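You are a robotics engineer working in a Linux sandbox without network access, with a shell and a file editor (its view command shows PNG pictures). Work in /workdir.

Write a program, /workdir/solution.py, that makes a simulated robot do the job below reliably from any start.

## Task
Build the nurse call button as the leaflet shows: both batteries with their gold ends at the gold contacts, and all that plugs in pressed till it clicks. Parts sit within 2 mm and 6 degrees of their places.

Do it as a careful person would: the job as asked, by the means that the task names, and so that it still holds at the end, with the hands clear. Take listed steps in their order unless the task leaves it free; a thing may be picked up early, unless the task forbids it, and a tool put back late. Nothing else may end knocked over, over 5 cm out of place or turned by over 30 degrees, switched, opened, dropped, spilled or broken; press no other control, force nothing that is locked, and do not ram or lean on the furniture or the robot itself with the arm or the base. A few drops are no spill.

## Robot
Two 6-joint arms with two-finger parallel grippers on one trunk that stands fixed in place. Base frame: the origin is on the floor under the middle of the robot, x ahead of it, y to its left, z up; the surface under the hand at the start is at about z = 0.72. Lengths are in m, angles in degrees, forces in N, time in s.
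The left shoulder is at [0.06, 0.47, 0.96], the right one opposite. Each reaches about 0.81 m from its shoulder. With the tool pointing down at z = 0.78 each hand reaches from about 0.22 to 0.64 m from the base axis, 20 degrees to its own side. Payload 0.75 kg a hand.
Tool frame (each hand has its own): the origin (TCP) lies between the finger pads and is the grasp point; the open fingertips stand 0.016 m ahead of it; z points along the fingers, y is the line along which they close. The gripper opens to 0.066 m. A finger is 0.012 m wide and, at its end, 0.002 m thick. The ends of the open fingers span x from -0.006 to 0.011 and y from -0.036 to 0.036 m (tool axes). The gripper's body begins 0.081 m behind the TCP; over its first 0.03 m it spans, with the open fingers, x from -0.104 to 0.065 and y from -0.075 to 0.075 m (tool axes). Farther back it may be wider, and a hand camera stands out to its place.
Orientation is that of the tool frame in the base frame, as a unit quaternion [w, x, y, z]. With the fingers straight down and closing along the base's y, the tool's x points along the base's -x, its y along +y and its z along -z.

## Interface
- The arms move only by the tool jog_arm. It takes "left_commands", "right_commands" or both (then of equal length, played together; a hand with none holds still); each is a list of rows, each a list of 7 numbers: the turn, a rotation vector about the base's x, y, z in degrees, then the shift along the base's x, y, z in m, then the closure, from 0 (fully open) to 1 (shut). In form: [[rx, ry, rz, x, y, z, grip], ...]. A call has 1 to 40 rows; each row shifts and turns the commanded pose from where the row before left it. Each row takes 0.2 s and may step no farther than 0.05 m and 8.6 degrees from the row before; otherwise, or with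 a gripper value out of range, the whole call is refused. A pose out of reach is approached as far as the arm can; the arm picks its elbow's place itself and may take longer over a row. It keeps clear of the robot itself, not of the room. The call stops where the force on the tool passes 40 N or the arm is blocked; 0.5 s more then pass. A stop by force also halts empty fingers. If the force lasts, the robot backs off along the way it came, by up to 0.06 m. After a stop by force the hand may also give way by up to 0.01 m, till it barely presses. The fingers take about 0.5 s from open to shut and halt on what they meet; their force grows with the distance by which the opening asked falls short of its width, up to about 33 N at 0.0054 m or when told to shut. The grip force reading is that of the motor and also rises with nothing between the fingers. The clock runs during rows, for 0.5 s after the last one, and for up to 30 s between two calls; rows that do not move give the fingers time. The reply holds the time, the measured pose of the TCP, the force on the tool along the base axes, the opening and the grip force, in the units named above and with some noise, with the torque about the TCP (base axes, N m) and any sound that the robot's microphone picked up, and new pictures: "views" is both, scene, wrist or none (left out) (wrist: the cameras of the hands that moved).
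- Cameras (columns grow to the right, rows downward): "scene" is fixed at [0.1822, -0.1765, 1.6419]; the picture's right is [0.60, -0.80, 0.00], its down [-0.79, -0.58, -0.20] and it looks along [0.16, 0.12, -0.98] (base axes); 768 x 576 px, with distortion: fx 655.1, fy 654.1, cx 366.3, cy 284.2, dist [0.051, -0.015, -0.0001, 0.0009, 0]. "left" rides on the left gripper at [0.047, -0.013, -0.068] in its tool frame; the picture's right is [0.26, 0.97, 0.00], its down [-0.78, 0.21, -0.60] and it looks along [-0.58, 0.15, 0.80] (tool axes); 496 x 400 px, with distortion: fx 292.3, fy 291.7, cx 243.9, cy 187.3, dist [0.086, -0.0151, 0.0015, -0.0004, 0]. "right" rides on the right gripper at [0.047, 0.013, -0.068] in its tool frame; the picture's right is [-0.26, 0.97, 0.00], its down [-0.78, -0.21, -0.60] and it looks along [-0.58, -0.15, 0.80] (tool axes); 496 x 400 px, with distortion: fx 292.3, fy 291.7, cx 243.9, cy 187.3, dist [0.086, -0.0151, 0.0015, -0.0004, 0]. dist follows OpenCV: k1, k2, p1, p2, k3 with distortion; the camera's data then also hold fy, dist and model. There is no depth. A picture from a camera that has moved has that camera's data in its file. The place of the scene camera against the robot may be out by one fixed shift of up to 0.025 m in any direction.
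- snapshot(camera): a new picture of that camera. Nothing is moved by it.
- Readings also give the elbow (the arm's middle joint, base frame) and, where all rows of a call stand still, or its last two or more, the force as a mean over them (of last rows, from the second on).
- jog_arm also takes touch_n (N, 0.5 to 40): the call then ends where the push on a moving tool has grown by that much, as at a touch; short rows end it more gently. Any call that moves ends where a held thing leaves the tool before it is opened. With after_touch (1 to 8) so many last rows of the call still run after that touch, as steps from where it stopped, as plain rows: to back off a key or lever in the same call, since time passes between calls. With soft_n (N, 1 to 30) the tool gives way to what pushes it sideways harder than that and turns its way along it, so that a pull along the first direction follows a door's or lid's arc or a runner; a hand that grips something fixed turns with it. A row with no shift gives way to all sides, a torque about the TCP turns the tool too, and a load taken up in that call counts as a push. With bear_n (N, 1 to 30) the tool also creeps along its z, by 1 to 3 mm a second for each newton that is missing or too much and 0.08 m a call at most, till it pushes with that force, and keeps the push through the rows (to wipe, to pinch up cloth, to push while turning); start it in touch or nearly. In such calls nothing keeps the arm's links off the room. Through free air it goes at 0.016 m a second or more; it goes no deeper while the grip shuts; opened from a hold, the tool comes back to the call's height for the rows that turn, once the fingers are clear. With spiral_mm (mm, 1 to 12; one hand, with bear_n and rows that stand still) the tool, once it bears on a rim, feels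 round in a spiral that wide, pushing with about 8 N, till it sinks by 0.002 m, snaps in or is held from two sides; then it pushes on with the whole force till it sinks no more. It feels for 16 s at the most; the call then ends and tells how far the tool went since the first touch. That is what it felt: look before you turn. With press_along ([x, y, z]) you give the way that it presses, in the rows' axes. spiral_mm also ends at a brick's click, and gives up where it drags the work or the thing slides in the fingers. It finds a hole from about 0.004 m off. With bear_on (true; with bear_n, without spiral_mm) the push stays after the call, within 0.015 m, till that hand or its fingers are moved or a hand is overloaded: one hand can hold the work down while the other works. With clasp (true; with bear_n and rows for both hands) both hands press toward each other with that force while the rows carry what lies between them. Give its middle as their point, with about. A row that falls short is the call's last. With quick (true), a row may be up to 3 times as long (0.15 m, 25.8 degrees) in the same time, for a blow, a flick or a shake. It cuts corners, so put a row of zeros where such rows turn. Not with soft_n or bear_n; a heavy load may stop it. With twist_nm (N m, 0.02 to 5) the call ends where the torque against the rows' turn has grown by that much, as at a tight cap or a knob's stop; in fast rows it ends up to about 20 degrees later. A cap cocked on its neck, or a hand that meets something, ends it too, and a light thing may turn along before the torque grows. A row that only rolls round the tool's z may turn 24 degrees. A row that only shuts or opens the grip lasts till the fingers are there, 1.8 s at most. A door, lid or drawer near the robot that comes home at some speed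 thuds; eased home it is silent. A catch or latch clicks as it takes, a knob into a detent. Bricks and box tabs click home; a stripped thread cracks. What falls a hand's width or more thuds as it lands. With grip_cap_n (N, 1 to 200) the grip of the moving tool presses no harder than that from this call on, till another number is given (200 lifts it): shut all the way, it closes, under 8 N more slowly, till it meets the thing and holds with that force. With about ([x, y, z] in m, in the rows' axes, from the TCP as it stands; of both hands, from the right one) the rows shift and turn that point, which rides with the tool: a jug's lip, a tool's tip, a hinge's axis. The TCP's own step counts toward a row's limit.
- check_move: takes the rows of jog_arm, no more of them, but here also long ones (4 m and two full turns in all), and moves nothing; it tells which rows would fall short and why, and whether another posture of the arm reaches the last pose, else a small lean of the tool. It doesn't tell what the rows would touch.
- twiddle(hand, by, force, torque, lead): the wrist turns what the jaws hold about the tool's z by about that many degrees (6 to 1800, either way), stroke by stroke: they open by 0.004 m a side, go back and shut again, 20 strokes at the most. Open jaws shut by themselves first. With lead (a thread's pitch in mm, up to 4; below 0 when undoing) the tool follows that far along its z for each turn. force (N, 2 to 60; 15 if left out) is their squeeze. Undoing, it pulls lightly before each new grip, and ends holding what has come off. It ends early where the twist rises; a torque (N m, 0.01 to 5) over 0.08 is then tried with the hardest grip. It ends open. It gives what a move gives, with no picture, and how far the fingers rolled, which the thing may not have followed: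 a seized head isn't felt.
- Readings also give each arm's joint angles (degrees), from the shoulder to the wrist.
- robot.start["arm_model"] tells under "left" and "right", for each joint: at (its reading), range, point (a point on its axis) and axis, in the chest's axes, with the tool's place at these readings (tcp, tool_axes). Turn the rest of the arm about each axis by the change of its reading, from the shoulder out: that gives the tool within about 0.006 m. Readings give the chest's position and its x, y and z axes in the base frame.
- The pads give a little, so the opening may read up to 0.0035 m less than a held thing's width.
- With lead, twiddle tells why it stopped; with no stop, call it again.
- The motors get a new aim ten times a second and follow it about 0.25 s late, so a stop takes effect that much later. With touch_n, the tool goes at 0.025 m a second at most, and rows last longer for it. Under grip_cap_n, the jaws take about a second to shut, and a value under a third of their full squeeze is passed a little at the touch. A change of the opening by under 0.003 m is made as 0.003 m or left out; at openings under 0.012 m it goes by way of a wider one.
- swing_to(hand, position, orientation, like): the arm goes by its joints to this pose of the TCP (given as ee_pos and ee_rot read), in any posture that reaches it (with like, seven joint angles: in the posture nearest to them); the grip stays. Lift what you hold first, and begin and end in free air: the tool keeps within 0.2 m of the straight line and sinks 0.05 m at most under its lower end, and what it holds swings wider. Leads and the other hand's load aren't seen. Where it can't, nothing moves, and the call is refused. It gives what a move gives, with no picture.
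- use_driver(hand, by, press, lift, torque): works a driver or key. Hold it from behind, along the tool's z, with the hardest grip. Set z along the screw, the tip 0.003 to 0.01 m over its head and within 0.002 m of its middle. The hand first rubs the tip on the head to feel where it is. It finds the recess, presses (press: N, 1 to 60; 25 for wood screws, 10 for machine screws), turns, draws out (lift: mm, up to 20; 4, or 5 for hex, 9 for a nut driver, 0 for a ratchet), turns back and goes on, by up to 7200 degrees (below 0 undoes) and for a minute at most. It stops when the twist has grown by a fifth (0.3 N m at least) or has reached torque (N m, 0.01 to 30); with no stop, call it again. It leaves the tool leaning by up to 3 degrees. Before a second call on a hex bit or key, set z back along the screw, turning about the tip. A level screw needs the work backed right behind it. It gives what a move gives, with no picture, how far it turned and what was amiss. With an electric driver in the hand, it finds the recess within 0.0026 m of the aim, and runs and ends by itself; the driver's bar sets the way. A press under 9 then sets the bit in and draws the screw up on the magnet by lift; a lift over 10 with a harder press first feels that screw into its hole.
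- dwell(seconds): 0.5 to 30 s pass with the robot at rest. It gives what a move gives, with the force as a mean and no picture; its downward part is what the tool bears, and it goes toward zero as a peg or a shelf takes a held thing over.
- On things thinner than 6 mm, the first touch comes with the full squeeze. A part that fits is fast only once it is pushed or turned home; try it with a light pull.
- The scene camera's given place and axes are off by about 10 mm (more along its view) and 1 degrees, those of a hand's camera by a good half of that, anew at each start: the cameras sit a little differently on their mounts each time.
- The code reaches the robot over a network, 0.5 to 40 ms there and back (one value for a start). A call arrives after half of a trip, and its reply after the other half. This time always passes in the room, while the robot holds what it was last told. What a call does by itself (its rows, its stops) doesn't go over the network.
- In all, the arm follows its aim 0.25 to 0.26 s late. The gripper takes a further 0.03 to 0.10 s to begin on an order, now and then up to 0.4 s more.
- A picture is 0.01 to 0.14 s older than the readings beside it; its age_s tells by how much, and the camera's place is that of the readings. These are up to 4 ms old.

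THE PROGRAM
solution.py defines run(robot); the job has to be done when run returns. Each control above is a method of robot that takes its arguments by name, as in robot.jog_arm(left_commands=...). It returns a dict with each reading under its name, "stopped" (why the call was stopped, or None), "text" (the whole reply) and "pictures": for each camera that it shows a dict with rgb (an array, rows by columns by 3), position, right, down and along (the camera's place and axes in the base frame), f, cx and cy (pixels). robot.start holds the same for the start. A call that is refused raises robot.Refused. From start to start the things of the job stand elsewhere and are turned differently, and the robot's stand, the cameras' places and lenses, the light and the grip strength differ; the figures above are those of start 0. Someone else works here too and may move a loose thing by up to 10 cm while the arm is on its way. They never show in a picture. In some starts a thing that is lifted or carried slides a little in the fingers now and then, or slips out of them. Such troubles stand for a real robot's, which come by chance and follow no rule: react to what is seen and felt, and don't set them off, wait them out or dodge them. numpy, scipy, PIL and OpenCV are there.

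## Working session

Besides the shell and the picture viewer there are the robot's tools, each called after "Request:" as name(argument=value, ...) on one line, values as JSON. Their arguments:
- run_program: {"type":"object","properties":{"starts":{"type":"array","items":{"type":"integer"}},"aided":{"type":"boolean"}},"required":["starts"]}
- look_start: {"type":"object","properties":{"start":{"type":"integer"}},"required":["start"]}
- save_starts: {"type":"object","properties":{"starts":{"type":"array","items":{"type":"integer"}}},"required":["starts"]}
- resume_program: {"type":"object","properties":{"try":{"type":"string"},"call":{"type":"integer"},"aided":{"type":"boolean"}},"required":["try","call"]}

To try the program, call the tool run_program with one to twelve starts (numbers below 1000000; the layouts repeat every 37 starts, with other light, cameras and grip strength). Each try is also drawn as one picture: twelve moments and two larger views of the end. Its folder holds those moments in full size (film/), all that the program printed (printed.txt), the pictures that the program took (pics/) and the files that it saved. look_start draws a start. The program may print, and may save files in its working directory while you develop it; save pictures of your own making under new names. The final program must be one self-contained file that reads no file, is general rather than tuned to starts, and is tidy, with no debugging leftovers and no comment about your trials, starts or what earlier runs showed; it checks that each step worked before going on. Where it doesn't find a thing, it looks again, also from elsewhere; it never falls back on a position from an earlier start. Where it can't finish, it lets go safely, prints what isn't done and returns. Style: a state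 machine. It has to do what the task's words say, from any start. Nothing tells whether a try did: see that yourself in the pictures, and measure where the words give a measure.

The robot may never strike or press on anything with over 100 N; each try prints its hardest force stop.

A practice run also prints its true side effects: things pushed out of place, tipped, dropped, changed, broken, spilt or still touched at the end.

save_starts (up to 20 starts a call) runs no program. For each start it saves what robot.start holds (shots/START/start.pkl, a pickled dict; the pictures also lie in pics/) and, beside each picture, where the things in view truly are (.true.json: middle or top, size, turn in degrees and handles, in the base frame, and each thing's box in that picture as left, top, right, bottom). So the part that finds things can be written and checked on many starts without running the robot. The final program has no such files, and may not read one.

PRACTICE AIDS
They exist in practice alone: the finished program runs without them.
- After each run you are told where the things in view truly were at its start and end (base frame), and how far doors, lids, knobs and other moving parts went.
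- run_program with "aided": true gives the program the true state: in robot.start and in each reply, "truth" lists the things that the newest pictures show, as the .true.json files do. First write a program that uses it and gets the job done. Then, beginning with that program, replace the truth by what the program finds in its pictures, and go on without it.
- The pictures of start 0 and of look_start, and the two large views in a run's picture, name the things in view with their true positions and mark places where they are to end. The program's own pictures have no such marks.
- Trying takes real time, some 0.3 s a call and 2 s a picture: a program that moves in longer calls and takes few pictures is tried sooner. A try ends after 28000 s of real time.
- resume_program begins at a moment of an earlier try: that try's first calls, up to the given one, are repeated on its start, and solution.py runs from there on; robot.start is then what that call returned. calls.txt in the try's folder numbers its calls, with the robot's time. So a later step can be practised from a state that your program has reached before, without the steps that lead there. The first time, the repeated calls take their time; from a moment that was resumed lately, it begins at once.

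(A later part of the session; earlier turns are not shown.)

```bash
cd /workdir && ls && cat build.sh && wc -l src/*.py && diff -rq src src_v20; ls runs | tail -5
```

```text
__pycache__
an1.py
an2.py
an3.py
build.sh
cal1.pkl
cal1.py
cal2.py
cal3.pkl
cal3.py
cal4.pkl
cal4.py
cal5.py
col.pkl
crop.py
dev.py
devlog.py
dims.py
e1.py
e2.py
e3.py
e4.py
e5.py
e6.py
e60.py
e61.py
e62.py
e63.py
ed.py
exp1.py
exp2.py
exp3.py
har.py
kin.py
lib0.py
lib1.py
mont.py
parts.pkl
pf.py
pg.py
ph.py
pics
plot.py
probe1.py
probe2.py
probe3.py
probe4.py
probe5.py
rect.py
replay.py
runs
shots
sm.py
solution.py
sp1.py
sp2.py
src
src_v14
src_v16
src_v17
src_v18
src_v19
src_v20
start0
t.py
t10.pkl
t10.py
t10b.pkl
t10b.py
t11.py
t12.py
t13.py
t14.py
t15.py
t16.py
t17.py
t18.sh
t19.py
t2.py
t20.py
t21.py
t22.py
t23.py
t24.py
t25.py
t26.py
t27.py
t28.py
t28_a.pkl
t28_b.pkl
t28_old.pkl
t28_v19.pkl
t28_v19.txt
t28c.pkl
t29.py
t3.py
t30.pkl
t30.py
t31.py
t32.py
t33.py
t34.py
t35.pkl
t35.py
t36.py
t37.py
t38.py
t39.pkl
t39.py
t4.py
t40.py
t41.py
t42.py
t43.py
t44.py
t45.py
t46.py
t47.py
t5.py
t50.py
t51.py
t52.py
t53.py
t6.py
t7.py
t8.py
t9.py
tl.py
truth.py
v
#!/bin/bash
cd /workdir; cat src/[a-y]_*.py devlog.py "$@" > solution.py; python -m py_compile solution.py && echo built
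    76 src/a_base.py
   174 src/b_shapes.py
    90 src/c_models.py
   204 src/d_view.py
    62 src/e_belief.py
   267 src/f_arm.py
   109 src/g_parts.py
   150 src/h_scene.py
   313 src/i_find.py
   308 src/j_plan.py
   488 src/k_job.py
  2241 total
Files src/f_arm.py and src_v20/f_arm.py differ
Files src/h_scene.py and src_v20/h_scene.py differ
Files src/k_job.py and src_v20/k_job.py differ
041_start36
042_start21
042_start22
042_start28
042_start36
```

```bash
cd /workdir && cat src/k_job.py
```

```text
# ---------------------------------------------------------------- the job

MOST_SETBACKS, MOST_MISSES, MOST_TOUCHES = 20, 3, 4
GRIP_FORCES, FINGERTIP_FORCES = (4, 8, 12, 16, 19, 22, 25, 27), (5, 10, 15, 19, 23, 26, 29, 32)
# Where a part is aimed after one miss and the next, in the tool's axes; a hand's camera judges x least well.
AIMS = np.array([(-0.9, 0, 0), (0.9, 0, 0), (0, 0.9, 0), (0, -0.9, 0), (-1.6, 0, 0), (1.6, 0, 0)]) * MM


def insertion_failed(trail):
    """Whether more force has stopped bringing a part deeper although it is not in, or the fingers slip past it."""
    heights = trail[:, 2]
    on_rim = len(heights) > 3 and heights[-3] - heights[-1] < 0.5 * MM and heights[-1] > 1.5 * MM
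    return on_rim or heights[-1] < -4 * MM


def press_failed(trail):
    """Whether the fingertips stay too high for a part that is in its place, or have come down beside it."""
    return len(trail) > 3 and trail[-1, 2] > 5.5 * MM or len(trail) > 0 and trail[-1, 2] < -4.5 * MM


class Job:
    """The state machine. Each state is a method that returns the next one; any Trouble leads to `recover`."""

    def __init__(self, robot):
        self.rig = Rig(robot)
        self.scene, self.random, self.aims = Scene(self.rig), np.random.default_rng(0), itertools.cycle(AIMS)
        self.arm, self.part, self.cover = self.rig.arms[0], self.scene.mat, self.scene.parts[-1].host
        self.grip = self.roll = self.origin = self.target = self.aim = None
        self.relays = self.misses = self.touches = self.doubt = 0
        self.surveyed = self.closing = self.perched = False

    def run(self):
        state = self.get_ready
        while state and self.part.setbacks <= MOST_SETBACKS:
            try:
                state = state()
            except Trouble as trouble:
                print(f"Setback: {trouble}.")
                self.part.setbacks += 1
                if isinstance(trouble, Slip):
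                    self.lose()
                state = self.recover
        self.finish()

    # ---- states

    def get_ready(self):
        for arm in self.rig.arms:
            self.scene.view(arm, self.rig.robot.start["pictures"][arm.side])
        return self.find_board

    def find_board(self):
        """Looks from above; failing that, again with the arms drawn back, and then with the hands' cameras."""
        camera = ("scene", "scene", "left", "right")[self.part.setbacks % 4]
        for arm in self.rig.arms if self.part.setbacks else ():
            arm.anchor(parking(arm))
        mat = find_work_board(View(self.rig.call("snapshot", camera=camera)["pictures"][camera]))
        if mat is None:
            raise Trouble(f"the {camera} camera does not show the work board")
        self.scene.begin(mat)
        return self.survey

    def survey(self):
        """Each hand looks over its half of the work board, which also shows how its joint readings err."""
        scene, votes = self.scene, 0
        for arm, side in zip(self.rig.arms, (-1, 1)):
            tied = 0
            for x, y, distance in ((0.2, -0.05, 0.29), (0.1, -0.11, 0.24), (0.02, 0, 0.19)):
                view = self.observe(apply(scene.pose(scene.mat), (side * x, y, 0)), distance, arms=[arm], tries=30)
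                if view.tied:
                    tied, votes = tied + 1, votes + leaflet_votes(scene, view)
                    place_leaflet(scene, votes)
                    review(scene, view)
            if not tied:
                raise Trouble(f"the {arm.side} hand does not find the work board")
        self.surveyed = True
        return self.next_part

    def next_part(self):
        """Searches once for each part that has not shown yet, so that the hands keep clear of it; after that takes
        up the part whose turn it is. Before the cover goes on, all that it will hide is inspected."""
        unsought = [part for part in self.scene.parts if not part.known and not part.sought]
        if self.due() is self.cover and not self.closing:
            self.closing = True
            self.doubt_what_is_under(self.cover)
        part = max(unsought, key=lambda part: part.radius, default=self.due())
        if part is None:
            return None
        if part is not self.part or part.doubted:
            self.part, self.relays, self.touches, self.perched = part, 0, 0, False
        if part.clicked or part.seated or part.known and self.stands_in_place():
            part.seated = part.doubted = False
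            return self.inspect
        return self.examine if part.known else self.search

    def search(self):
        """Looks where the part has been least looked for, then follows up its best likeness."""
        scene, part = self.scene, self.part
        grid = apply(scene.pose(scene.mat), FIELD_GRID[5::10, 5::10]).reshape(-1, 3)
        part.unseen, part.sought = np.ones(len(grid)) * part.unseen / np.mean(part.unseen), True
        if part.sure:
            part.unseen += 8 * np.exp(-(norm(grid - scene.centre(part)) / 0.1) ** 2)
            part.sure = False
        for _ in range(3):
            if best_lead(scene, part, PROMISING) is not None:
                break
            best = (np.exp(-(norm(grid[:, None] - grid) / 0.07) ** 2) @ part.unseen).argmax()
            view = self.observe(grid[best], 0.2, self.askew(0.25))
            missed = np.clip((norm(grid - view.camera[:3, 3]) / 0.33) ** 6, 0.03, 0.8)
            part.unseen *= np.where(view.sees(grid, scene.bodies(), 30), missed, 1)
            part.unseen[norm(grid - grid[best]) < 0.04] *= 0.3
            review(scene, view)
            if part.known:
                return self.next_part
        lead = best_lead(scene, part)
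        if lead is None:
            part.ruled_out.clear()
            part.leads.clear()
            raise Trouble(f"the {part.name} is nowhere to be seen")
        scene.put(part, lead, spread(3, 5))
        return self.examine

    def examine(self):
        """Looks at the part from nearby, and from two more sides where its attitude is not plain."""
        scene, part = self.scene, self.part
        spot, distance = scene.centre(part), 0.118 + 1.5 * part.radius
        views = [self.observe(spot, distance, self.askew(0.12 * min(part.setbacks, 3)))]
        part.known = locate(scene, part, views, spot, FAINT)
        T = scene.pose(part)
        if part.known and (part.shiny or not part.sure or tilt(T) > 20 * DEG):
            lying = 20 * DEG < tilt(T) < 160 * DEG
            axis = np.cross(UP, T[:3, 1]) + 0.1 * T[:3, 2] if part.shiny else T[:3, 2 if lying else 0]
            views += [self.observe(scene.centre(part), distance, UP + side * unit(axis * (1, 1, 0))) for side in (-0.85, 0.85)]
            part.known = locate(scene, part, views, scene.centre(part), (LIKELY + FOUND) / 2)
        if not part.known:
            part.ruled_out.append(spot)
            review(scene, views[0])
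            raise Trouble(f"the {part.name} is not where it was")
        part.leads.clear()
        scene.track(views[-1], part)
        review(scene, views[0], part)
        return self.decide

    def decide(self):
        """Is the part home, in its place but askew or not yet pushed home, or still to be fetched?"""
        part = self.part
        aside, height, lean, turn = self.offset()
        part.clicked &= aside < 6 * MM
        if part.clicked:
            part.seated = abs(turn) < 3.2 * DEG or not part.topples or self.touches >= 3
        elif part is not self.due():
            return self.next_part
        elif not part.clicks:
            part.seated = self.rests_in_place()
        elif aside < 3 * MM and height < part.entry and lean < 22 * DEG and abs(turn) < 15 * DEG and not self.perched:
            if self.touches < MOST_TOUCHES:
                return self.press
            part.seated = height < 2 * MM
            part.setbacks += 2
        if not part.seated:
            return self.plan
        part.doubted, part.setbacks = False, 0
        return self.next_part

    def plan(self):
        """Chooses hand and grip: straight to the part's place, or by way of rests where it can be taken anew."""
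        part = self.part
        self.doubt = 0 if part.clicked else 2.5 * (not part.flat) + 5 * self.perched
        self.aim, self.misses, self.perched = np.zeros(3), 0, False
        self.touches = self.touches + 1 if part.clicked else 0
        plan = self.best_plan()
        if not plan.steps:
            raise Trouble(f"no hand can take the {part.name} as it lies")
        self.arm, self.grip, self.scene.belief.value[part], self.roll = plan.step(0)
        return self.pick

    def pick(self):
        scene, part, arm, grip = self.scene, self.part, self.arm, self.grip

        def above(height):
            return raised(scene.pose(part) @ grip.tool @ self.roll, height)

        top = apply(scene.pose(part), part.points)[:, 2].max() - apply(above(0), FINGERTIP)[2]
        arm.opening = WIDEST
        travel(scene, arm, above(top + 0.035))
        self.watch()
        arm.opening = widest(scene, part, grip, above(0), (7, 5, 3.5))
        arm.move(above(top + 0.007))
        self.watch()
        arm.settle(above(top + 0.003), 0.9 * MM)
        arm.move(above(0), 0.004)
        if norm(arm.settle(above(0), 0.6 * MM, 9, 0.5)) > 3 * MM:
            raise Trouble(f"the fingers do not get round the {part.name}")
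        arm.grip(max(grip.width - 7 * MM, 0))
        self.origin = inv(scene.pose(scene.mat)) @ scene.pose(part)
        scene.take(arm, part, grip)
        if not self.holding():
            self.release()
            raise Trouble(f"the fingers did not close on the {part.name} as they should")
        if part.clicked:
            return self.straighten
        if part.topples and self.stands_in_place():
            return self.withdraw
        arm.rise(0.03)
        return self.deliver

    def straighten(self):
        """Turns a part that has clicked in askew, without lifting it."""
        scene, part = self.scene, self.part
        try:
            self.arm.move(nudge(scene.pose(part), np.r_[0, 0, 0, -UP * self.offset()[3]]) @ inv(scene.belief.value[part]))
        finally:
            self.release()
        return self.check

    def deliver(self):
        """Chooses where the part goes, as it now sits in the hand."""
        scene, part, hold = self.scene, self.part, copy.copy(self.grip)
        if not self.watch() or self.misses >= MOST_MISSES:
            self.doubt = np.inf
        hold.tool = inv(scene.belief.value[part])
        plan = self.best_plan((self.arm, hold))
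        if not plan.steps:
            return self.put_away
        *_, place, play = plan.step(1)
        if len(plan.steps) == 2:
            self.target = inv(scene.seat(part)) @ place
            return self.approach
        self.target = inv(scene.pose(scene.mat)) @ place @ hold.tool @ play @ inv(hold.tool)
        self.target[2, 3] -= apply(self.target, part.points)[:, 2].min()
        return self.set_down

    def put_away(self):
        """Chooses any free place for the held part, or else the one that it came from."""
        place = let_down(self.scene, self.arm, self.part, gaping(self.grip, 1.5 * MM))
        self.target = self.origin if place is None else inv(self.scene.pose(self.scene.mat)) @ place
        return self.set_down

    def set_down(self):
        scene, arm = self.scene, self.arm

        def above(height):
            return raised(scene.pose(scene.mat) @ self.target, height) @ inv(scene.belief.value[self.part])

        travel(scene, arm, above(0.015))
        self.watch()
        if norm(arm.settle(above(0.004), MM, 5, 0.5)) > 5 * MM and self.part.setbacks < MOST_SETBACKS:
            raise Trouble(f"the {self.part.name} cannot be brought down there")
        arm.press(above(0), 0, (2,), lambda trail: False)
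        self.release()
        self.relays += 1
        self.part.setbacks += 1
        return self.examine

    def approach(self):
        part = self.part
        travel(self.scene, self.arm, self.over_place(part.entry + 0.028))
        self.watch()
        self.arm.move(self.over_place(part.entry + 0.005), 0.006)
        return self.insert if self.watch() and part is self.due() or not self.misses else self.put_away

    def insert(self):
        """Lines the part up with its place and pushes it in, starting again where the arm strays on the way down."""
        part, arm = self.part, self.arm
        over, depth = self.over_place(part.entry + 2 * MM), min(part.entry - 2.5 * MM, 3.5 * MM) * part.clicks
        forces = (3, 6) if not part.clicks else GRIP_FORCES[:5] if part.topples else GRIP_FORCES

        def strayed(trail):
            return len(trail) == 1 and norm(trail[0, :2]) > 1.3 * MM and trail[0, 2] > part.entry - 1.5 * MM

        for spare in (2, 1, 0):
            if norm(gap(over, arm.tool())[3:]) > 8 * DEG or norm(arm.settle(over, 0.35 * MM)[:2]) > 2.5 * MM:
                self.misses += 1
                raise Trouble(f"the {part.name} cannot be lined up with its place")
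            trail = self.push(self.over_place(0), depth, forces, lambda trail: spare and strayed(trail) or insertion_failed(trail))
            if not strayed(trail):
                break
        if not part.clicked:
            felt = len(trail) > 0 and -3 * MM < trail[-1, 2] < part.steady - MM
            if not (self.stands_in_place() if self.watch() else felt) and self.due() is not part.host:
                return self.withdraw
        self.release()
        return self.check

    def withdraw(self):
        """Draws the part back out, to be aimed anew. One that has wedged brings its host along, and is left in it."""
        part, arm, down = self.part, self.arm, self.arm.tool()
        arm.rise(np.clip(part.entry + 0.005 - self.offset()[1], 0.005, 0.02))
        if self.watch() and self.stands_in_place() or self.due() is part.host:
            arm.move(down, 0.004)
            self.release()
            return self.check
        self.aim, self.misses = next(self.aims), self.misses + 1
        if self.misses >= MOST_MISSES:
            self.doubt_what_is_under(part)
            raise Trouble(f"the {part.name} does not go in")
        return self.deliver

    def press(self):
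        """Pushes the part home with the fingertips."""
        scene, part = self.scene, self.part
        touches = presses(part, (0.1, 0.55, -0.45)[self.touches % 3] * part.radius * (not part.topples))
        tools, bodies = scene.seat(part) @ touches, scene.obstacles(part)
        (index, _), arm = min(((best_pose(arm, tools, part.straddle, bodies, aslant(part, tools), 200), arm)
                               for arm in self.rig.arms), key=lambda option: option[0][1])
        self.touches += 1
        if index is None:
            raise Trouble(f"no hand can press the {part.name}")
        height = max(self.offset()[1], 0)
        self.arm, arm.opening = arm, part.straddle
        travel(scene, arm, raised(tools[index], height + 0.018))
        scene.look(arm)
        T = scene.seat(part) @ touches[index]
        arm.settle(raised(T, height + 0.006), 0.6 * MM)
        self.perched = press_failed(self.push(T, height, FINGERTIP_FORCES, press_failed)) and not part.clicked
        arm.rise(0.03)
        if self.perched:
            scene.put(part, raised(scene.seat(part), part.entry), spread(1.5, 4), part.host)
            raise Trouble(f"the {part.name} does not stand as it should to be pushed home")
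        return self.check

    def check(self):
        """Looks whether the part that the hand has just left sits in its place."""
        self.arm.grip(WIDEST, 0.03)
        self.expect_in_place()
        seen = self.seen_in_place(self.scene.look(self.arm))
        fine = self.part.clicked or (self.stands_in_place() if self.part.clicks else self.rests_in_place())
        return self.decide if seen and fine else self.inspect

    def inspect(self):
        """The same from above, and for a second opinion from two opposite sides. A part that has clicked in stays
        with its host, so where it does not show, it is the host that is in doubt."""
        scene, part = self.scene, self.part
        self.expect_in_place()
        spot, distance, axis = scene.centre(part), 0.11 + part.radius, scene.seat(part)[:3, 0]
        if self.seen_in_place(self.observe(spot, distance)) and (part.clicks or self.rests_in_place()):
            return self.decide
        self.expect_in_place()
        seen = any([self.seen_in_place(self.observe(spot, distance, UP + side * axis)) for side in (-0.5, 0.5)])
        if part.clicked and not seen:
            self.expect_in_place()
            part.host.doubted = True
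        return self.decide if seen or part.clicked else self.examine

    def recover(self):
        """Gets the hand clear of the work and takes the job up again."""
        if not self.surveyed:
            return self.find_board
        arm = self.arm
        if arm.held and arm.held.clicked:
            self.scene.let_go(arm.held)
        if not arm.held and arm.opening < arm.gap - 2 * MM:
            arm.grip(min(arm.gap + 6 * MM, WIDEST))
        low = self.scene.pose(self.scene.mat)[2, 3] + 0.06 - apply(arm.tool(), FINGERTIP)[2]
        if low > 0:
            arm.rise(min(low, 0.015) if arm.held else low)
        return self.deliver if arm.held else self.next_part

    def finish(self):
        """Puts down what is still held, takes the hands clear and tells what has been done."""
        for step in (self.empty_hand, *[functools.partial(park, self.scene, arm) for arm in self.rig.arms]):
            for _ in range(3 * self.surveyed):
                try:
                    step()
                    break
                except Trouble as trouble:
                    print(f"Setback: {trouble}.")
        left = [part.name for part in self.scene.parts if not part.seated]
        silent = [part.name for part in self.scene.parts if part.seated and part.clicks and not part.clicked]
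        print(f"Not done: {', '.join(left)} not fitted." if left else "The call button is built.")
        if silent:
            print(f"Not sure: no click was heard from {', '.join(silent)}.")

    # ---- steps that the states share

    def observe(self, spot, distance, direction=UP, arms=None, tries=4):
        self.arm, tool = vantage(self.scene, arms or self.rig.arms, spot, distance, direction)
        self.arm.opening = WIDEST
        travel(self.scene, self.arm, tool)
        return self.scene.survey(self.arm, tries)

    def best_plan(self, held=None):
        luck = functools.partial(self.random.exponential, 0.4 * min(self.part.setbacks, 5))
        return Plan(self.scene, self.part, luck, 2 + 2 * self.relays, self.doubt, held)

    def askew(self, amount):
        return UP + self.random.normal(0, amount, 3) * (1, 1, 0)

    def watch(self):
        """Looks where the part is now, before the fingers or between them; returns whether that shows."""
        scene, part = self.scene, self.part
        if part.holder and not self.holding(4 * MM):
            raise Slip(f"the {part.name} is no longer in the hand")
        view = scene.look(self.arm)
        for amount, least in ((0.7, 0.4), (4, 0.65 if part.holder else 0.5)):
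            if part.holder:
                scene.slide(part, amount)
            else:
                scene.belief.loosen(part, spread((amount, amount, amount / 3), (0, 0, amount)))
            if scene.track(view, part, 10, least).good:
                return True
        if not part.holder:
            raise Trouble(f"the {part.name} is not where it was")
        return False

    def expect_in_place(self):
        scene, part = self.scene, self.part
        home = part.clicked or not part.clicks
        height = 0 if home else np.clip(self.offset()[1], 0, part.entry)
        noise = spread((0.6, 0.6, 1 if part.clicked else 2), (1.5, 1.5, 4) if home else 3)
        scene.put(part, raised(scene.seat(part), height), noise, part.host)
        part.flat = part.sure = False

    def seen_in_place(self, view):
        part = self.part
        result = self.scene.track(view, part, 10)
        return result.good and (part.clicked or not part.clicks or result.support > 0.7 and self.offset()[1] > -2 * MM)

    def stands_in_place(self):
        """Whether the part is far enough in its place to stay there by itself."""
        part, (aside, height, lean, _) = self.part, self.offset()
        near = aside < (2.2 if part.topples and height > part.steady - 1.5 * MM else 3.2) * MM
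        return near and -7 * MM < height < part.steady and lean < (15 if part.clicks else 3) * DEG

    def rests_in_place(self):
        """Whether a part that does not click lies as it should."""
        aside, height, lean, turn = self.offset()
        return aside < 1.6 * MM and height < 2 * MM and max(lean, abs(turn)) < 4 * DEG

    def due(self):
        """The first part in the leaflet's order that is not known to be home."""
        return next((part for part in self.scene.parts if part.doubted or not part.seated), None)

    def doubt_what_is_under(self, part):
        parts = self.scene.parts
        for other in parts[:parts.index(part)] if part is self.cover else [part.host]:
            other.doubted = True

    def holding(self, tolerance=2.2 * MM):
        return abs(self.arm.gap + 1.1 * MM - self.grip.width) < tolerance

    def offset(self):
        """How far the part is beside and above its place, and how far it leans and is turned from it."""
        part, T = self.part, self.scene.pose(self.part)
        seats = self.scene.seat(part) @ part.alike
        seat = seats[np.argmax((seats[:, :3, :3] * T[:3, :3]).sum((1, 2)))]
        shift = apply(T - seat, part.centre * (not part.topples))
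        turn = seat[:3, :3].T @ gap(T, seat)[3:]
        if len(part.alike) > 4:
            turn -= unit(rotvec(part.alike[1])) * (unit(rotvec(part.alike[1])) @ turn)
        turn = seat[:3, :3] @ turn
        return norm(shift[:2]), shift[2], norm(turn[:2]), turn[2]

    def over_place(self, height):
        """The tool's pose that holds the part so high over its place."""
        scene, part = self.scene, self.part
        return raised(scene.seat(part) @ self.target, height) @ inv(scene.belief.value[part]) @ pose(self.aim)

    def push(self, T, height, forces, stuck):
        """Pushes from that height over T until there is a click or the fingertips' trail shows them to be `stuck`."""
        clicks, play = self.rig.clicks, 0 if self.part.topples else 1.5 * MM
        try:
            return self.arm.press(T, height, forces, lambda trail: self.rig.clicks > clicks or stuck(trail), play)
        finally:
            self.part.clicked |= self.rig.clicks > clicks
            self.scene.jostle()

    def release(self):
        self.scene.let_go(self.part)
        self.arm.grip(widest(self.scene, self.part, self.grip, self.arm.tool(), (8, 6, 4.5, 3.5, 2.5)))
        self.arm.rise(0.032)

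    def lose(self):
        """Takes a part that has left the fingers to lie below them."""
        scene, part = self.scene, self.part
        centre, turn = scene.centre(part), scene.pose(part)[:3, :3]
        centre[2] = min(centre[2], Ground(scene, part).rest(part, centre, turn)[0])
        scene.put(part, pose(centre - turn @ part.centre, turn), spread(5, 5))

    def empty_hand(self):
        if self.arm.held:
            self.put_away()()


def run(robot):
    Job(robot).run()
```

```bash
cd /workdir && cat src/f_arm.py; cat devlog.py; cat sm.py
```

```text
# ---------------------------------------------------------------- the arms

UPPER_ARM, FOREARM, HAND = np.array([0.05955, 0, 0.3]), 0.3, 0.1998
DOWN = np.diag([-1.0, 1.0, -1.0])
JOINT_LOW, JOINT_HIGH = np.array([[-150, -60, 24, -125, 16, -168], [150, 67, 165, 125, 120, 168]]) * DEG
JOINT_SPARE = np.array([5, 1.3, 3, 10, 2, 2]) * DEG
JOINT_ERROR = np.array([0.9, 0.5, 0.5, 2.3, 1.0, 3.2]) * DEG
JOINT_SLACK = np.array([0.06, 0.05, 0.05, 0.2, 0.2, 0.2]) * DEG
STIFFNESS = np.array([43, 265, 227, 10, 37, 10.0])
LEARNING = np.array([0.5, 0.4, 0.15, 0.1, 0.05, 0.1])
JOINT_SETS = np.array([(1, 1, 0, 0, 1, 0), (1, 1, 0, 1, 1, 1), (1, 1, 1, 1, 1, 1)])
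LEAST_STEP = np.array([0.03, 0.05, 0.1, 0.2, 0.3, 0.3]) * DEG


class Trouble(Exception):
    """A step that did not work out; the job decides how to go on."""


class Slip(Trouble):
    """The held part has left the fingers."""


def arm_pose(shoulder, q, jacobian=False):
    turns = [rot_z(q[0])]
    for rot, angle in zip((rot_y, rot_y, rot_z, rot_y, rot_z), q[1:]):
        turns.append(turns[-1] @ rot(angle))
    elbow = shoulder + turns[1] @ UPPER_ARM
    wrist = elbow + turns[2][:, 2] * FOREARM
    T = pose(wrist + turns[5][:, 2] * HAND, turns[5])
    if not jacobian:
        return T
    axes = np.array([turn[:, k] for turn, k in zip(turns, (2, 1, 1, 2, 1, 2))])
    return np.c_[np.cross(axes, T[:3, 3] - np.array([shoulder, shoulder, elbow, wrist, wrist, wrist])), axes].T


def arm_joints(shoulder, T):
    """The elbow-up joint angles for one tool pose or a stack of them; the arm is stretched where it falls short."""
    R = T[..., :3, :3]
    x, y, z = np.moveaxis(T[..., :3, 3] - R[..., 2] * HAND - shoulder, -1, 0)
    upper, crank = norm(UPPER_ARM), np.arctan2(UPPER_ARM[0], UPPER_ARM[2])
    bend = np.arccos(np.clip((x * x + y * y + z * z - upper ** 2 - FOREARM ** 2) / (2 * upper * FOREARM), -1, 1))
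    waist = np.arctan2(y, x)
    lift = np.arctan2(np.hypot(x, y), z) - np.arctan2(FOREARM * np.sin(bend), upper + FOREARM * np.cos(bend))
    c, s, cp, sp = np.cos(waist), np.sin(waist), np.cos(lift + bend), np.sin(lift + bend)
    M = np.stack([np.stack(row, -1) for row in ((c * cp, s * cp, -sp), (-s, c, 0 * c), (c * sp, s * sp, cp))], -2) @ R
    return np.stack([waist, lift - crank, bend + crank, np.arctan2(M[..., 1, 2], M[..., 0, 2]),
                     np.arccos(np.clip(M[..., 2, 2], -1, 1)), np.arctan2(M[..., 2, 1], -M[..., 2, 0])], -1)


def sag(q):
    """How far each joint's command must lie from it to bear the arm's weight."""
    upper, fore = np.sin(q[1] + 0.196), np.sin(q[1] + q[2])
    return np.array([0, 0.4 - 0.44 * upper - 1.48 * fore, -0.5 * fore, 0, 0, 0]) * DEG


def friction(q):
    """How much farther it must lie to make the joint move."""
    return np.array([0.25, 0.31 + 0.55 * abs(np.sin(q[1] + 0.196)), 0.33, 0.14, 0.14, 0.25]) * DEG


class Arm:
    """One arm: where its tool and camera truly are, and moves that make up for its soft, sticky joints."""

    def __init__(self, rig, side):
        self.rig, self.side, self.belief = rig, side, rig.belief
        start = rig.robot.start
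        self.shoulder = start["chest position"] + start["arm_model"][side]["point"][1] @ np.array(start["chest axes"])
        self.keys = [(side, name) for name in ("stand", "errors", "slack", "mount")]
        self.stand, self.errors, self.slack, self.mount = self.keys
        self.belief.define(self.stand, lambda: pose(self.shoulder), [], spread((2.5, 2, 1.5), (0.2, 0.25, 0.1)))
        self.belief.define(self.errors, lambda: np.zeros(6), [], np.diag(JOINT_ERROR ** 2))
        self.belief.define(self.slack, lambda: np.zeros(6), [], np.diag(JOINT_SLACK ** 2))
        self.joints = None
        self.read(start)
        mount = inv(self.reading) @ View(start["pictures"][side]).read
        self.belief.define(self.mount, lambda: mount, [], spread((4.5, 4.5, 6), 0.5))
        self.command, self.anchored = self.reading, False
        self.opening, self.held = WIDEST, None
        self.drag, self.lead, self.urge = np.zeros(6), np.zeros((2, 6)), np.zeros(6)
        self.berth, self.calibrations = 4 * MM, 0
        self.purple = np.array([4.36, 0.01, 0.49], np.float32)

    def read(self, reply):
        w, x, y, z = reply[self.side + "_ee_rot"]
        self.reading = pose(reply[self.side + "_ee_pos"], Rotation.from_quat((x, y, z, w)).as_matrix())
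        joints = arm_joints(self.shoulder, self.reading)
        if self.joints is not None:
            self.belief.fade(self.slack, np.exp(-np.abs(joints - self.joints) / (12 * DEG)), JOINT_SLACK)
        self.joints, self.gap = joints, reply[self.side + "_finger_gap"]

    def error(self):
        return self.belief.value[self.errors] + self.belief.value[self.slack]

    def tool(self, joints=None):
        """Where the tool truly is, or would be at other joint readings."""
        return self.belief.value[self.stand] @ arm_pose(0, (self.joints if joints is None else joints) + self.error())

    def camera(self):
        return self.tool() @ self.belief.value[self.mount]

    def solve(self, T):
        """The joint readings at which the tool truly has the pose T."""
        return arm_joints(0, inv(self.belief.value[self.stand]) @ T) - self.error()

    def reach(self, T):
        """The same, kept within the joints' ranges."""
        return np.clip(self.solve(T), JOINT_LOW - JOINT_SPARE, JOINT_HIGH + JOINT_SPARE)

    def anchor(self, T):
        """Swings to a pose in free air, which also tells exactly what the arm is commanded to do."""
        q = self.reach(T) + sag(self.reach(T))
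        command = arm_pose(self.shoulder, q)
        x, y, z, w = Rotation.from_matrix(command[:3, :3]).as_quat()
        like = q / DEG * ((-1, 1, 1, -1, 1, -1) if self.side == "left" else 1)
        reply = self.rig.call("swing_to", hand=self.side, position=command[:3, 3].tolist(),
                              orientation=np.array([w, x, y, z]).tolist(), like=np.insert(like, 2, 0).tolist())
        self.command, self.anchored, self.drag = command, True, np.zeros(6)
        self.heed(reply)

    def heed(self, reply):
        """Raises what went wrong in a move; what the arm is commanded to do is then known only roughly."""
        short = "out of reach" in reply["text"]
        if not short and not reply["stopped"]:
            return
        self.command = arm_pose(self.shoulder, self.joints + sag(self.joints))
        self.anchored, self.drag = False, np.zeros(6)
        if "robot's body" in reply["text"]:
            self.berth += 2 * MM
        if self.held and "left the tool" in (reply["stopped"] or ""):
            raise Slip(f"the part slipped out of the {self.side} hand")
        raise Trouble(f"the {self.side} arm " + ("fell short" if short else "was stopped"))

    def send(self, commands, openings=None):
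        """Plays joint commands as rows, split where a step would be too long."""
        rows, q = [], arm_joints(self.shoulder, self.command)
        for k, target in enumerate(commands):
            self.opening = self.opening if openings is None else openings[k]
            closure = float(np.clip(1 - self.opening / WIDEST, 0, 1))
            for n in range(1, 99):
                poses = [self.command] + [arm_pose(self.shoulder, q + (target - q) * (i + 1) / n) for i in range(n)]
                steps = np.array([gap(b, a) for a, b in zip(poses, poses[1:])])
                if norm(steps[:, :3]).max() < 0.045 and norm(steps[:, 3:]).max() < 8.3 * DEG:
                    break
            rows += [[*(step[3:] / DEG).tolist(), *step[:3].tolist(), closure] for step in steps]
            self.command, q = poses[-1], target
        for first in range(0, len(rows), 40):
            self.heed(self.rig.call("jog_arm", views="none", **{self.side + "_commands": rows[first:first + 40]}))

    def drive(self, q, push=0):
        """The command that brings the joints to q against weight and friction, and pushes down with `push` newtons."""
        lead = friction(q) + np.where(self.drag > 0, *self.lead)
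        return q + sag(q) + lead * self.drag + self.urge - arm_pose(self.shoulder, q, True)[2] * push / STIFFNESS

    def follow(self, path, rest=1):
        """Moves through a list of joint readings."""
        commands, last, self.urge = [], self.joints, np.zeros(6)
        for q in path:
            self.drag = np.clip(self.drag + (q - last) / (0.1 * DEG), -1, 1)
            commands.append(self.drive(q))
            last = q
        self.send(commands + commands[-1:] * rest)

    def line(self, T, step=0.012):
        """Joint readings along the straight way to the pose T."""
        here = self.tool()
        way = gap(T, here)
        n = int(max(norm(way[:3]) / step, norm(way[3:]) / (6 * DEG))) + 1
        return [self.reach(nudge(here, way * (k + 1) / n)) for k in range(n)]

    def move(self, T, step=0.012):
        self.follow(self.line(T, step))

    def rise(self, height):
        self.move(raised(self.tool(), height), 0.006)

    def correct(self, T):
        """One small step toward the pose T; returns the joint readings aimed at. The arm aims its elbow and its
        rolls coarsely, so they are left at rest where the other joints will do, and the elbow is urged on by what
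        it has lately missed."""
        here, weights = self.tool(), 1 / np.r_[np.full(3, 0.1 * MM), np.full(3, 0.9 * DEG)]
        miss = gap(T @ pose(FINGERTIP), here @ pose(FINGERTIP)) * weights
        J = arm_pose(self.shoulder, self.joints + self.error(), True)
        J[:3] += np.cross(J[3:].T, here[:3, :3] @ FINGERTIP).T
        for used in JOINT_SETS:
            A = J * weights[:, None] * used
            step = np.linalg.solve(A.T @ A + np.eye(6) / (10 * DEG) ** 2, A.T @ miss)
            if norm(A @ step - miss) < 1:
                break
        goal = np.clip(self.joints + step, JOINT_LOW - JOINT_SPARE, JOINT_HIGH + JOINT_SPARE)
        self.drag = np.where(np.abs(step) > LEAST_STEP, np.sign(step), 0)
        self.send([self.drive(q) for q in (self.joints, goal, goal)])
        self.urge[2] = 0.7 * self.urge[2] + 0.5 * (goal - self.joints)[2]
        return goal

    def settle(self, T, tolerance, tries=12, upward=0.25):
        """Corrects until the fingertips are where the pose T puts them, learning each joint's friction in either
        direction on the way; returns the miss that is left. A miss in height counts by the share `upward`."""
        lead = self.lead
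        for attempt in range(tries + 1):
            miss = apply(T - self.tool(), FINGERTIP)
            near = norm(miss * (1, 1, upward)) < tolerance * (1 + attempt / 6 + (attempt / 9) ** 4)
            if attempt == tries or near and norm(gap(T, self.tool())[3:]) < 1.2 * DEG:
                break
            lesson = (self.correct(T) - self.joints) * LEARNING * np.array([self.drag > 0, -1.0 * (self.drag < 0)])
            self.lead = np.clip(self.lead + np.clip(lesson, -0.2 * DEG, 0.2 * DEG), -0.4 * DEG, 0.5 * DEG)
        if norm(miss) > 2.5 * MM:
            self.lead = lead
        return miss

    def descend(self, T, height):
        """Goes down to that height over the pose T in short steps, so that the wrist cannot run ahead of the arm."""
        for _ in range(int((self.tool() - T)[2, 3] / (2 * MM)) + 1):
            left = apply(self.tool() - T, FINGERTIP)[2] - height
            if left < MM:
                break
            self.correct(raised(T, height + max(left - 2 * MM, 0)))

    def press(self, T, height, forces, enough, play=1.5 * MM):
        """Goes down to that height over the pose T and pushes on, harder step by step, keeping the wrist from
        bending and giving way sideways by `play`, until the fingertips' trail about T is `enough`; then takes the
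        force off. Returns the trail."""
        bend, trail = np.zeros(6), np.zeros((0, 3))
        try:
            self.descend(T, height)
            for force in forces:
                trail = np.vstack([trail, apply(self.tool() - T, FINGERTIP)])
                if enough(trail):
                    break
                off = self.tool()[:3, 3] - T[:3, 3]
                level = pose(T[:3, 3] + np.r_[np.clip(off[:2], -play, play), off[2]], T[:3, :3])
                bend[3:] = np.clip(bend + 0.6 * (self.reach(level) - self.joints), -3 * DEG, 3 * DEG)[3:]
                self.drag = np.sign(self.reach(raised(level, -MM)) - self.reach(level)) * (1, 1, 1, 0, 0, 0)
                command = self.drive(self.reach(raised(level, -MM)), force) + bend
                command = np.clip(command, JOINT_LOW - 2 * JOINT_SPARE, JOINT_HIGH + 2 * JOINT_SPARE)
                self.send([(command + arm_joints(self.shoulder, self.command)) / 2] + [command] * 3)
        except Slip:
            raise
        except Trouble:
            pass
        self.drag = np.zeros(6)
        self.send([self.drive(self.joints, 2)] * 2)
        return trail

    def grip(self, opening, pace=0.0032):
        steps = np.linspace(self.opening, opening, max(int(abs(opening - self.opening) / pace), 1) + 1)[1:]
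        self.send([arm_joints(self.shoulder, self.command)] * (len(steps) + 1), [*steps, opening])


class Rig:
    """The robot: passes calls on, keeps both arms' readings and counts the clicks that it hears."""

    def __init__(self, robot):
        self.robot, self.belief, self.clicks = robot, Belief(), 0
        self.arms = [Arm(self, side) for side in ("left", "right")]

    def call(self, control, **arguments):
        try:
            reply = getattr(self.robot, control)(**arguments)
        except self.robot.Refused as refusal:
            raise Trouble(f"{control} was refused: {refusal}") from refusal
        for arm in self.arms:
            if arm.side + "_ee_pos" in reply:
                arm.read(reply)
        self.clicks += any(word in str(reply.get("heard")) for word in ("snap", "click"))
        return reply


# ======== development only
import pickle,time,traceback,copy
np.set_printoptions(precision=1,suppress=True,linewidth=200)
LOG=open('log.txt','w'); SHOTS=[]; IDS=[]; STATE={'calls':0,'clock':0,'truth':{},'t0':time.time(),'setbacks':[]}
NAMES={'circuit board':'circuit board','round buzzer':'buzzer','signal lamp':'lamp','radio module':'radio','push switch':'switch','battery cell':'battery','call unit cover':'cover','lamp lens':'lens','round call key':'key','call unit back':'back','call button leaflet':'leaflet'}
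def log(*a): builtins.print("%4.0f"%STATE["clock"],*a,file=LOG,flush=True)
import builtins
def print(*a):
    log('PRINT',*a)
    if not a[0].startswith('Setback'): builtins.print(*a)
    else: STATE['setbacks'].append(a[0])
def g6(A,B):
    g=gap(A,B); return f'{g[:3]/MM} {g[3:]/DEG}'
_call=Rig.call
def call(self,control,**k):
    r=_call(self,control,**k); STATE['calls']+=1; STATE['clock']=r.get('clock',STATE['clock']); STATE['reply']=r
    if r.get('stopped') or r.get('heard') or 'out of reach' in r.get('text',''): log('   #%d'%STATE['calls'],r.get('stopped'),r.get('heard'),[l[:200] for l in r['text'].split('\n') if 'out of reach' in l])
    T=r.get('truth') or []
    for n in {t['name'] for t in T}: STATE['truth'][NAMES.get(n,n)]=[{k:v for k,v in t.items() if k!='box'} for t in T if t['name']==n]
    return r
Rig.call=call
def vs_truth(sc,part,T=None):
    tr=STATE['truth']; T=sc.pose(part) if T is None else T; c=apply(inv(sc.pose(sc.back)),apply(T,part.centre)); M=inv(sc.pose(sc.back))@T
    s='U%s tilt %.0f yaw %.0f'%(c/MM,tilt(M)/DEG,np.arctan2(M[1,0],M[0,0])/DEG)
    if part.name in tr and 'back' in tr:
        b=tr['back'][0]; U=pose((*b['centre'][:2],.729),rot_z(b['yaw']*DEG)); t=min(tr[part.name],key=lambda t:norm(apply(inv(U),t['centre'])-c))
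        s+=' | err %s tilt %s yaw %.0f'%((c-apply(inv(U),t['centre']))/MM,t['tilt'],(t['yaw']-b['yaw']+180)%360-180)
    return s
def snap(sc): return dict(poses={i:sc.pose(t) for i,t in enumerate(sc.things) if t.known},seated=[i for i,t in enumerate(sc.things) if t.seated])
_view=Scene.view
def view(self,arm,picture=None):
    v=_view(self,arm,picture); v.n=len(SHOTS); SHOTS.append(dict(call=STATE['calls'] if picture is None else 0,side=arm.side,gap=arm.gap,joints=arm.joints,camera=v.camera,tool=arm.tool(),fits=[],purple=arm.purple,truth=dict(STATE['truth']),**snap(self))); return v
Scene.view=view
_cal=Scene.calibrate
def cal(self,view):
    g=_cal(self,view); log('   fingers',view.arm.side,g); return g
Scene.calibrate=cal
_track=Scene.track
def track(self,view,thing,*a,**k):
    T=self.pose(thing); f=_track(self,view,thing,*a,**k); s=SHOTS[view.n]
    s.update(camera=view.camera,tool=view.arm.tool(),**snap(self)); s['fits'].append((self.things.index(thing),f.good,f.support))
    if f.expected: log('   v%d %s'%(view.n,thing.name),'ok' if f.good else 'BAD','%d/%d s%.1f'%(f.found,f.expected,f.surprise),g6(f.frame,T))
    return f
Scene.track=track
_identify=identify
def identify(scene,part,views,spot):
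    t=time.process_time(); g=_identify(scene,part,views,spot)
    IDS.append(dict(part=scene.things.index(part),views=[(v.n,v.local) for v in views],spot=spot,truth=dict(STATE['truth']),merit=g and g.merit,pose=g and g.pose,**snap(scene)))
    log('    id%d'%(len(IDS)-1),part.name,[v.n for v in views],'none' if g is None else 'merit %.2f odd %.2f sure %d %s'%(g.merit,g.oddness,g.sure,vs_truth(scene,part,g.pose)),'%.1fs'%(time.process_time()-t)); return g
_settle=Arm.settle
def settle(self,T,*a,**k):
    e0=apply(T,FINGERTIP)-apply(self.tool(),FINGERTIP); c=STATE['calls']; m=_settle(self,T,*a,**k); log('   settle',e0/MM,'->',m/MM,gap(T,self.tool())[3:]/DEG,STATE['calls']-c); return m
Arm.settle=settle
_press=Arm.press
def press(self,T,height,forces,done,*a):
    it=iter(forces)
    def d(h):
        log('     push',next(it,None),g6(self.tool()@pose(FINGERTIP),T@pose(FINGERTIP)),'F',np.array(STATE['reply'][self.side+'_force']),'gap %.1f'%(self.gap/MM)); return len(h) and done(h)
    h=_press(self,T,height,forces,d,*a); d([]); return h
Arm.press=press
def story(pl):
    if not pl.steps: return '--'
    o=[]
    for k in range(len(pl.steps)):
        tb,h,p=pl.steps[k]
        if tb.choice[h,p] is None: o.append('held'); continue
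        arm,g,T,play=pl.step(k); a=norm(rotvec(play))/DEG
        o.append((arm.side[0]+'w%.0f:'%(g.width/MM) if k%2==0 else '>')+'%d'%round(lean(T@g.tool@play)/DEG)+('~%d'%round(a) if a>1 else '')+('t%d'%round(tilt(T)/DEG) if k%2 and tilt(T)>2*DEG else '')+' '*(k%2))
    return ''.join(o)+'cost %.1f'%pl.cost
_plan=Plan.__init__
def plan_(self,*a):
    t=time.process_time(); _plan(self,*a); log('   plan',story(self),'%.1fs'%(time.process_time()-t))
Plan.__init__=plan_
def wrap(name):
    f=getattr(Job,name)
    def g(self):
        p=self.part; log('==' if name in('next_part','finish') else '-',name,p and p.name,self.arm.side,'#%d'%STATE['calls'],'cpu %.0f'%time.process_time(),vs_truth(self.scene,p) if p and p.known and name in('decide','deliver') else '',np.array(self.offset())/(MM,MM,DEG,DEG) if name=='decide' else '',g6(self.scene.belief.value[p]@self.grip.tool@pose(FINGERTIP),pose(FINGERTIP)) if p and p.holder else ''); return f(self)
    setattr(Job,name,g)
for n in 'get_ready find_board survey next_part search examine decide plan pick deliver put_away set_down approach straighten inspect insert withdraw press check recover finish'.split(): wrap(n)
def dump():
    pickle.dump((SHOTS,IDS),open('shots.pkl','wb')); m='calls %d pics %d real %.0f cpu %.0f setbacks %d'%(STATE['calls'],len(SHOTS),time.time()-STATE['t0'],time.process_time(),len(STATE['setbacks'])); log(m); builtins.print(m)
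def run(robot):
    try: Job(robot).run()
    except Exception: log(traceback.format_exc()); builtins.print('CRASH',traceback.format_exc()[-300:])
    dump()
import sys,re
# compact summary of a run
for run in sys.argv[1:]:
    print('=====',run); L=open(f'runs/{run}/log.txt').read().split('\n'); line=''; push=[]
    for l in L:
        m=re.match(r'\s*(\d+) (-|==) (\w+) (circuit board|\w+) (\w+) #(\d+)',l)
        if push and 'push' not in l and '#' not in l[:12]: line+=' ['+' '.join(push)+']'; push=[]
        if m:
            st=m[3]
            if st=='next_part':
                if line: print(line)
                line=''
            elif not line: line=f'{m[1]}s #{m[6]} {m[4]}: {st[:4]}'
            elif st in('pick','press'): line+=f' {st}({m[5][0]})'
            elif st not in('decide','plan','deliver','approach','recover'): line+=' '+st[:4]
        elif 'push' in l and re.match(r'\s*\d+\s+push',l):
            v=re.findall(r'-?\d+\.\d*',l); push.append('%.1f'%float(v[2]))
        elif 'snap' in l[:30]: push.append('*')
        elif 'stopped' in l[:25] or 'out of reach' in l: push.append('STOP:'+l[8:70].strip())
        elif 'PRINT' in l: line+=' <<'+l.split('PRINT')[1].replace('Setback: ','').strip().replace('the ','')[:44]+'>>'
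        elif 'Error' in l or 'calls ' in l: line+=' '+l
    print(line)
```

```bash
cd /workdir && ./build.sh && cp -r src src_v21
```

```text
built
```

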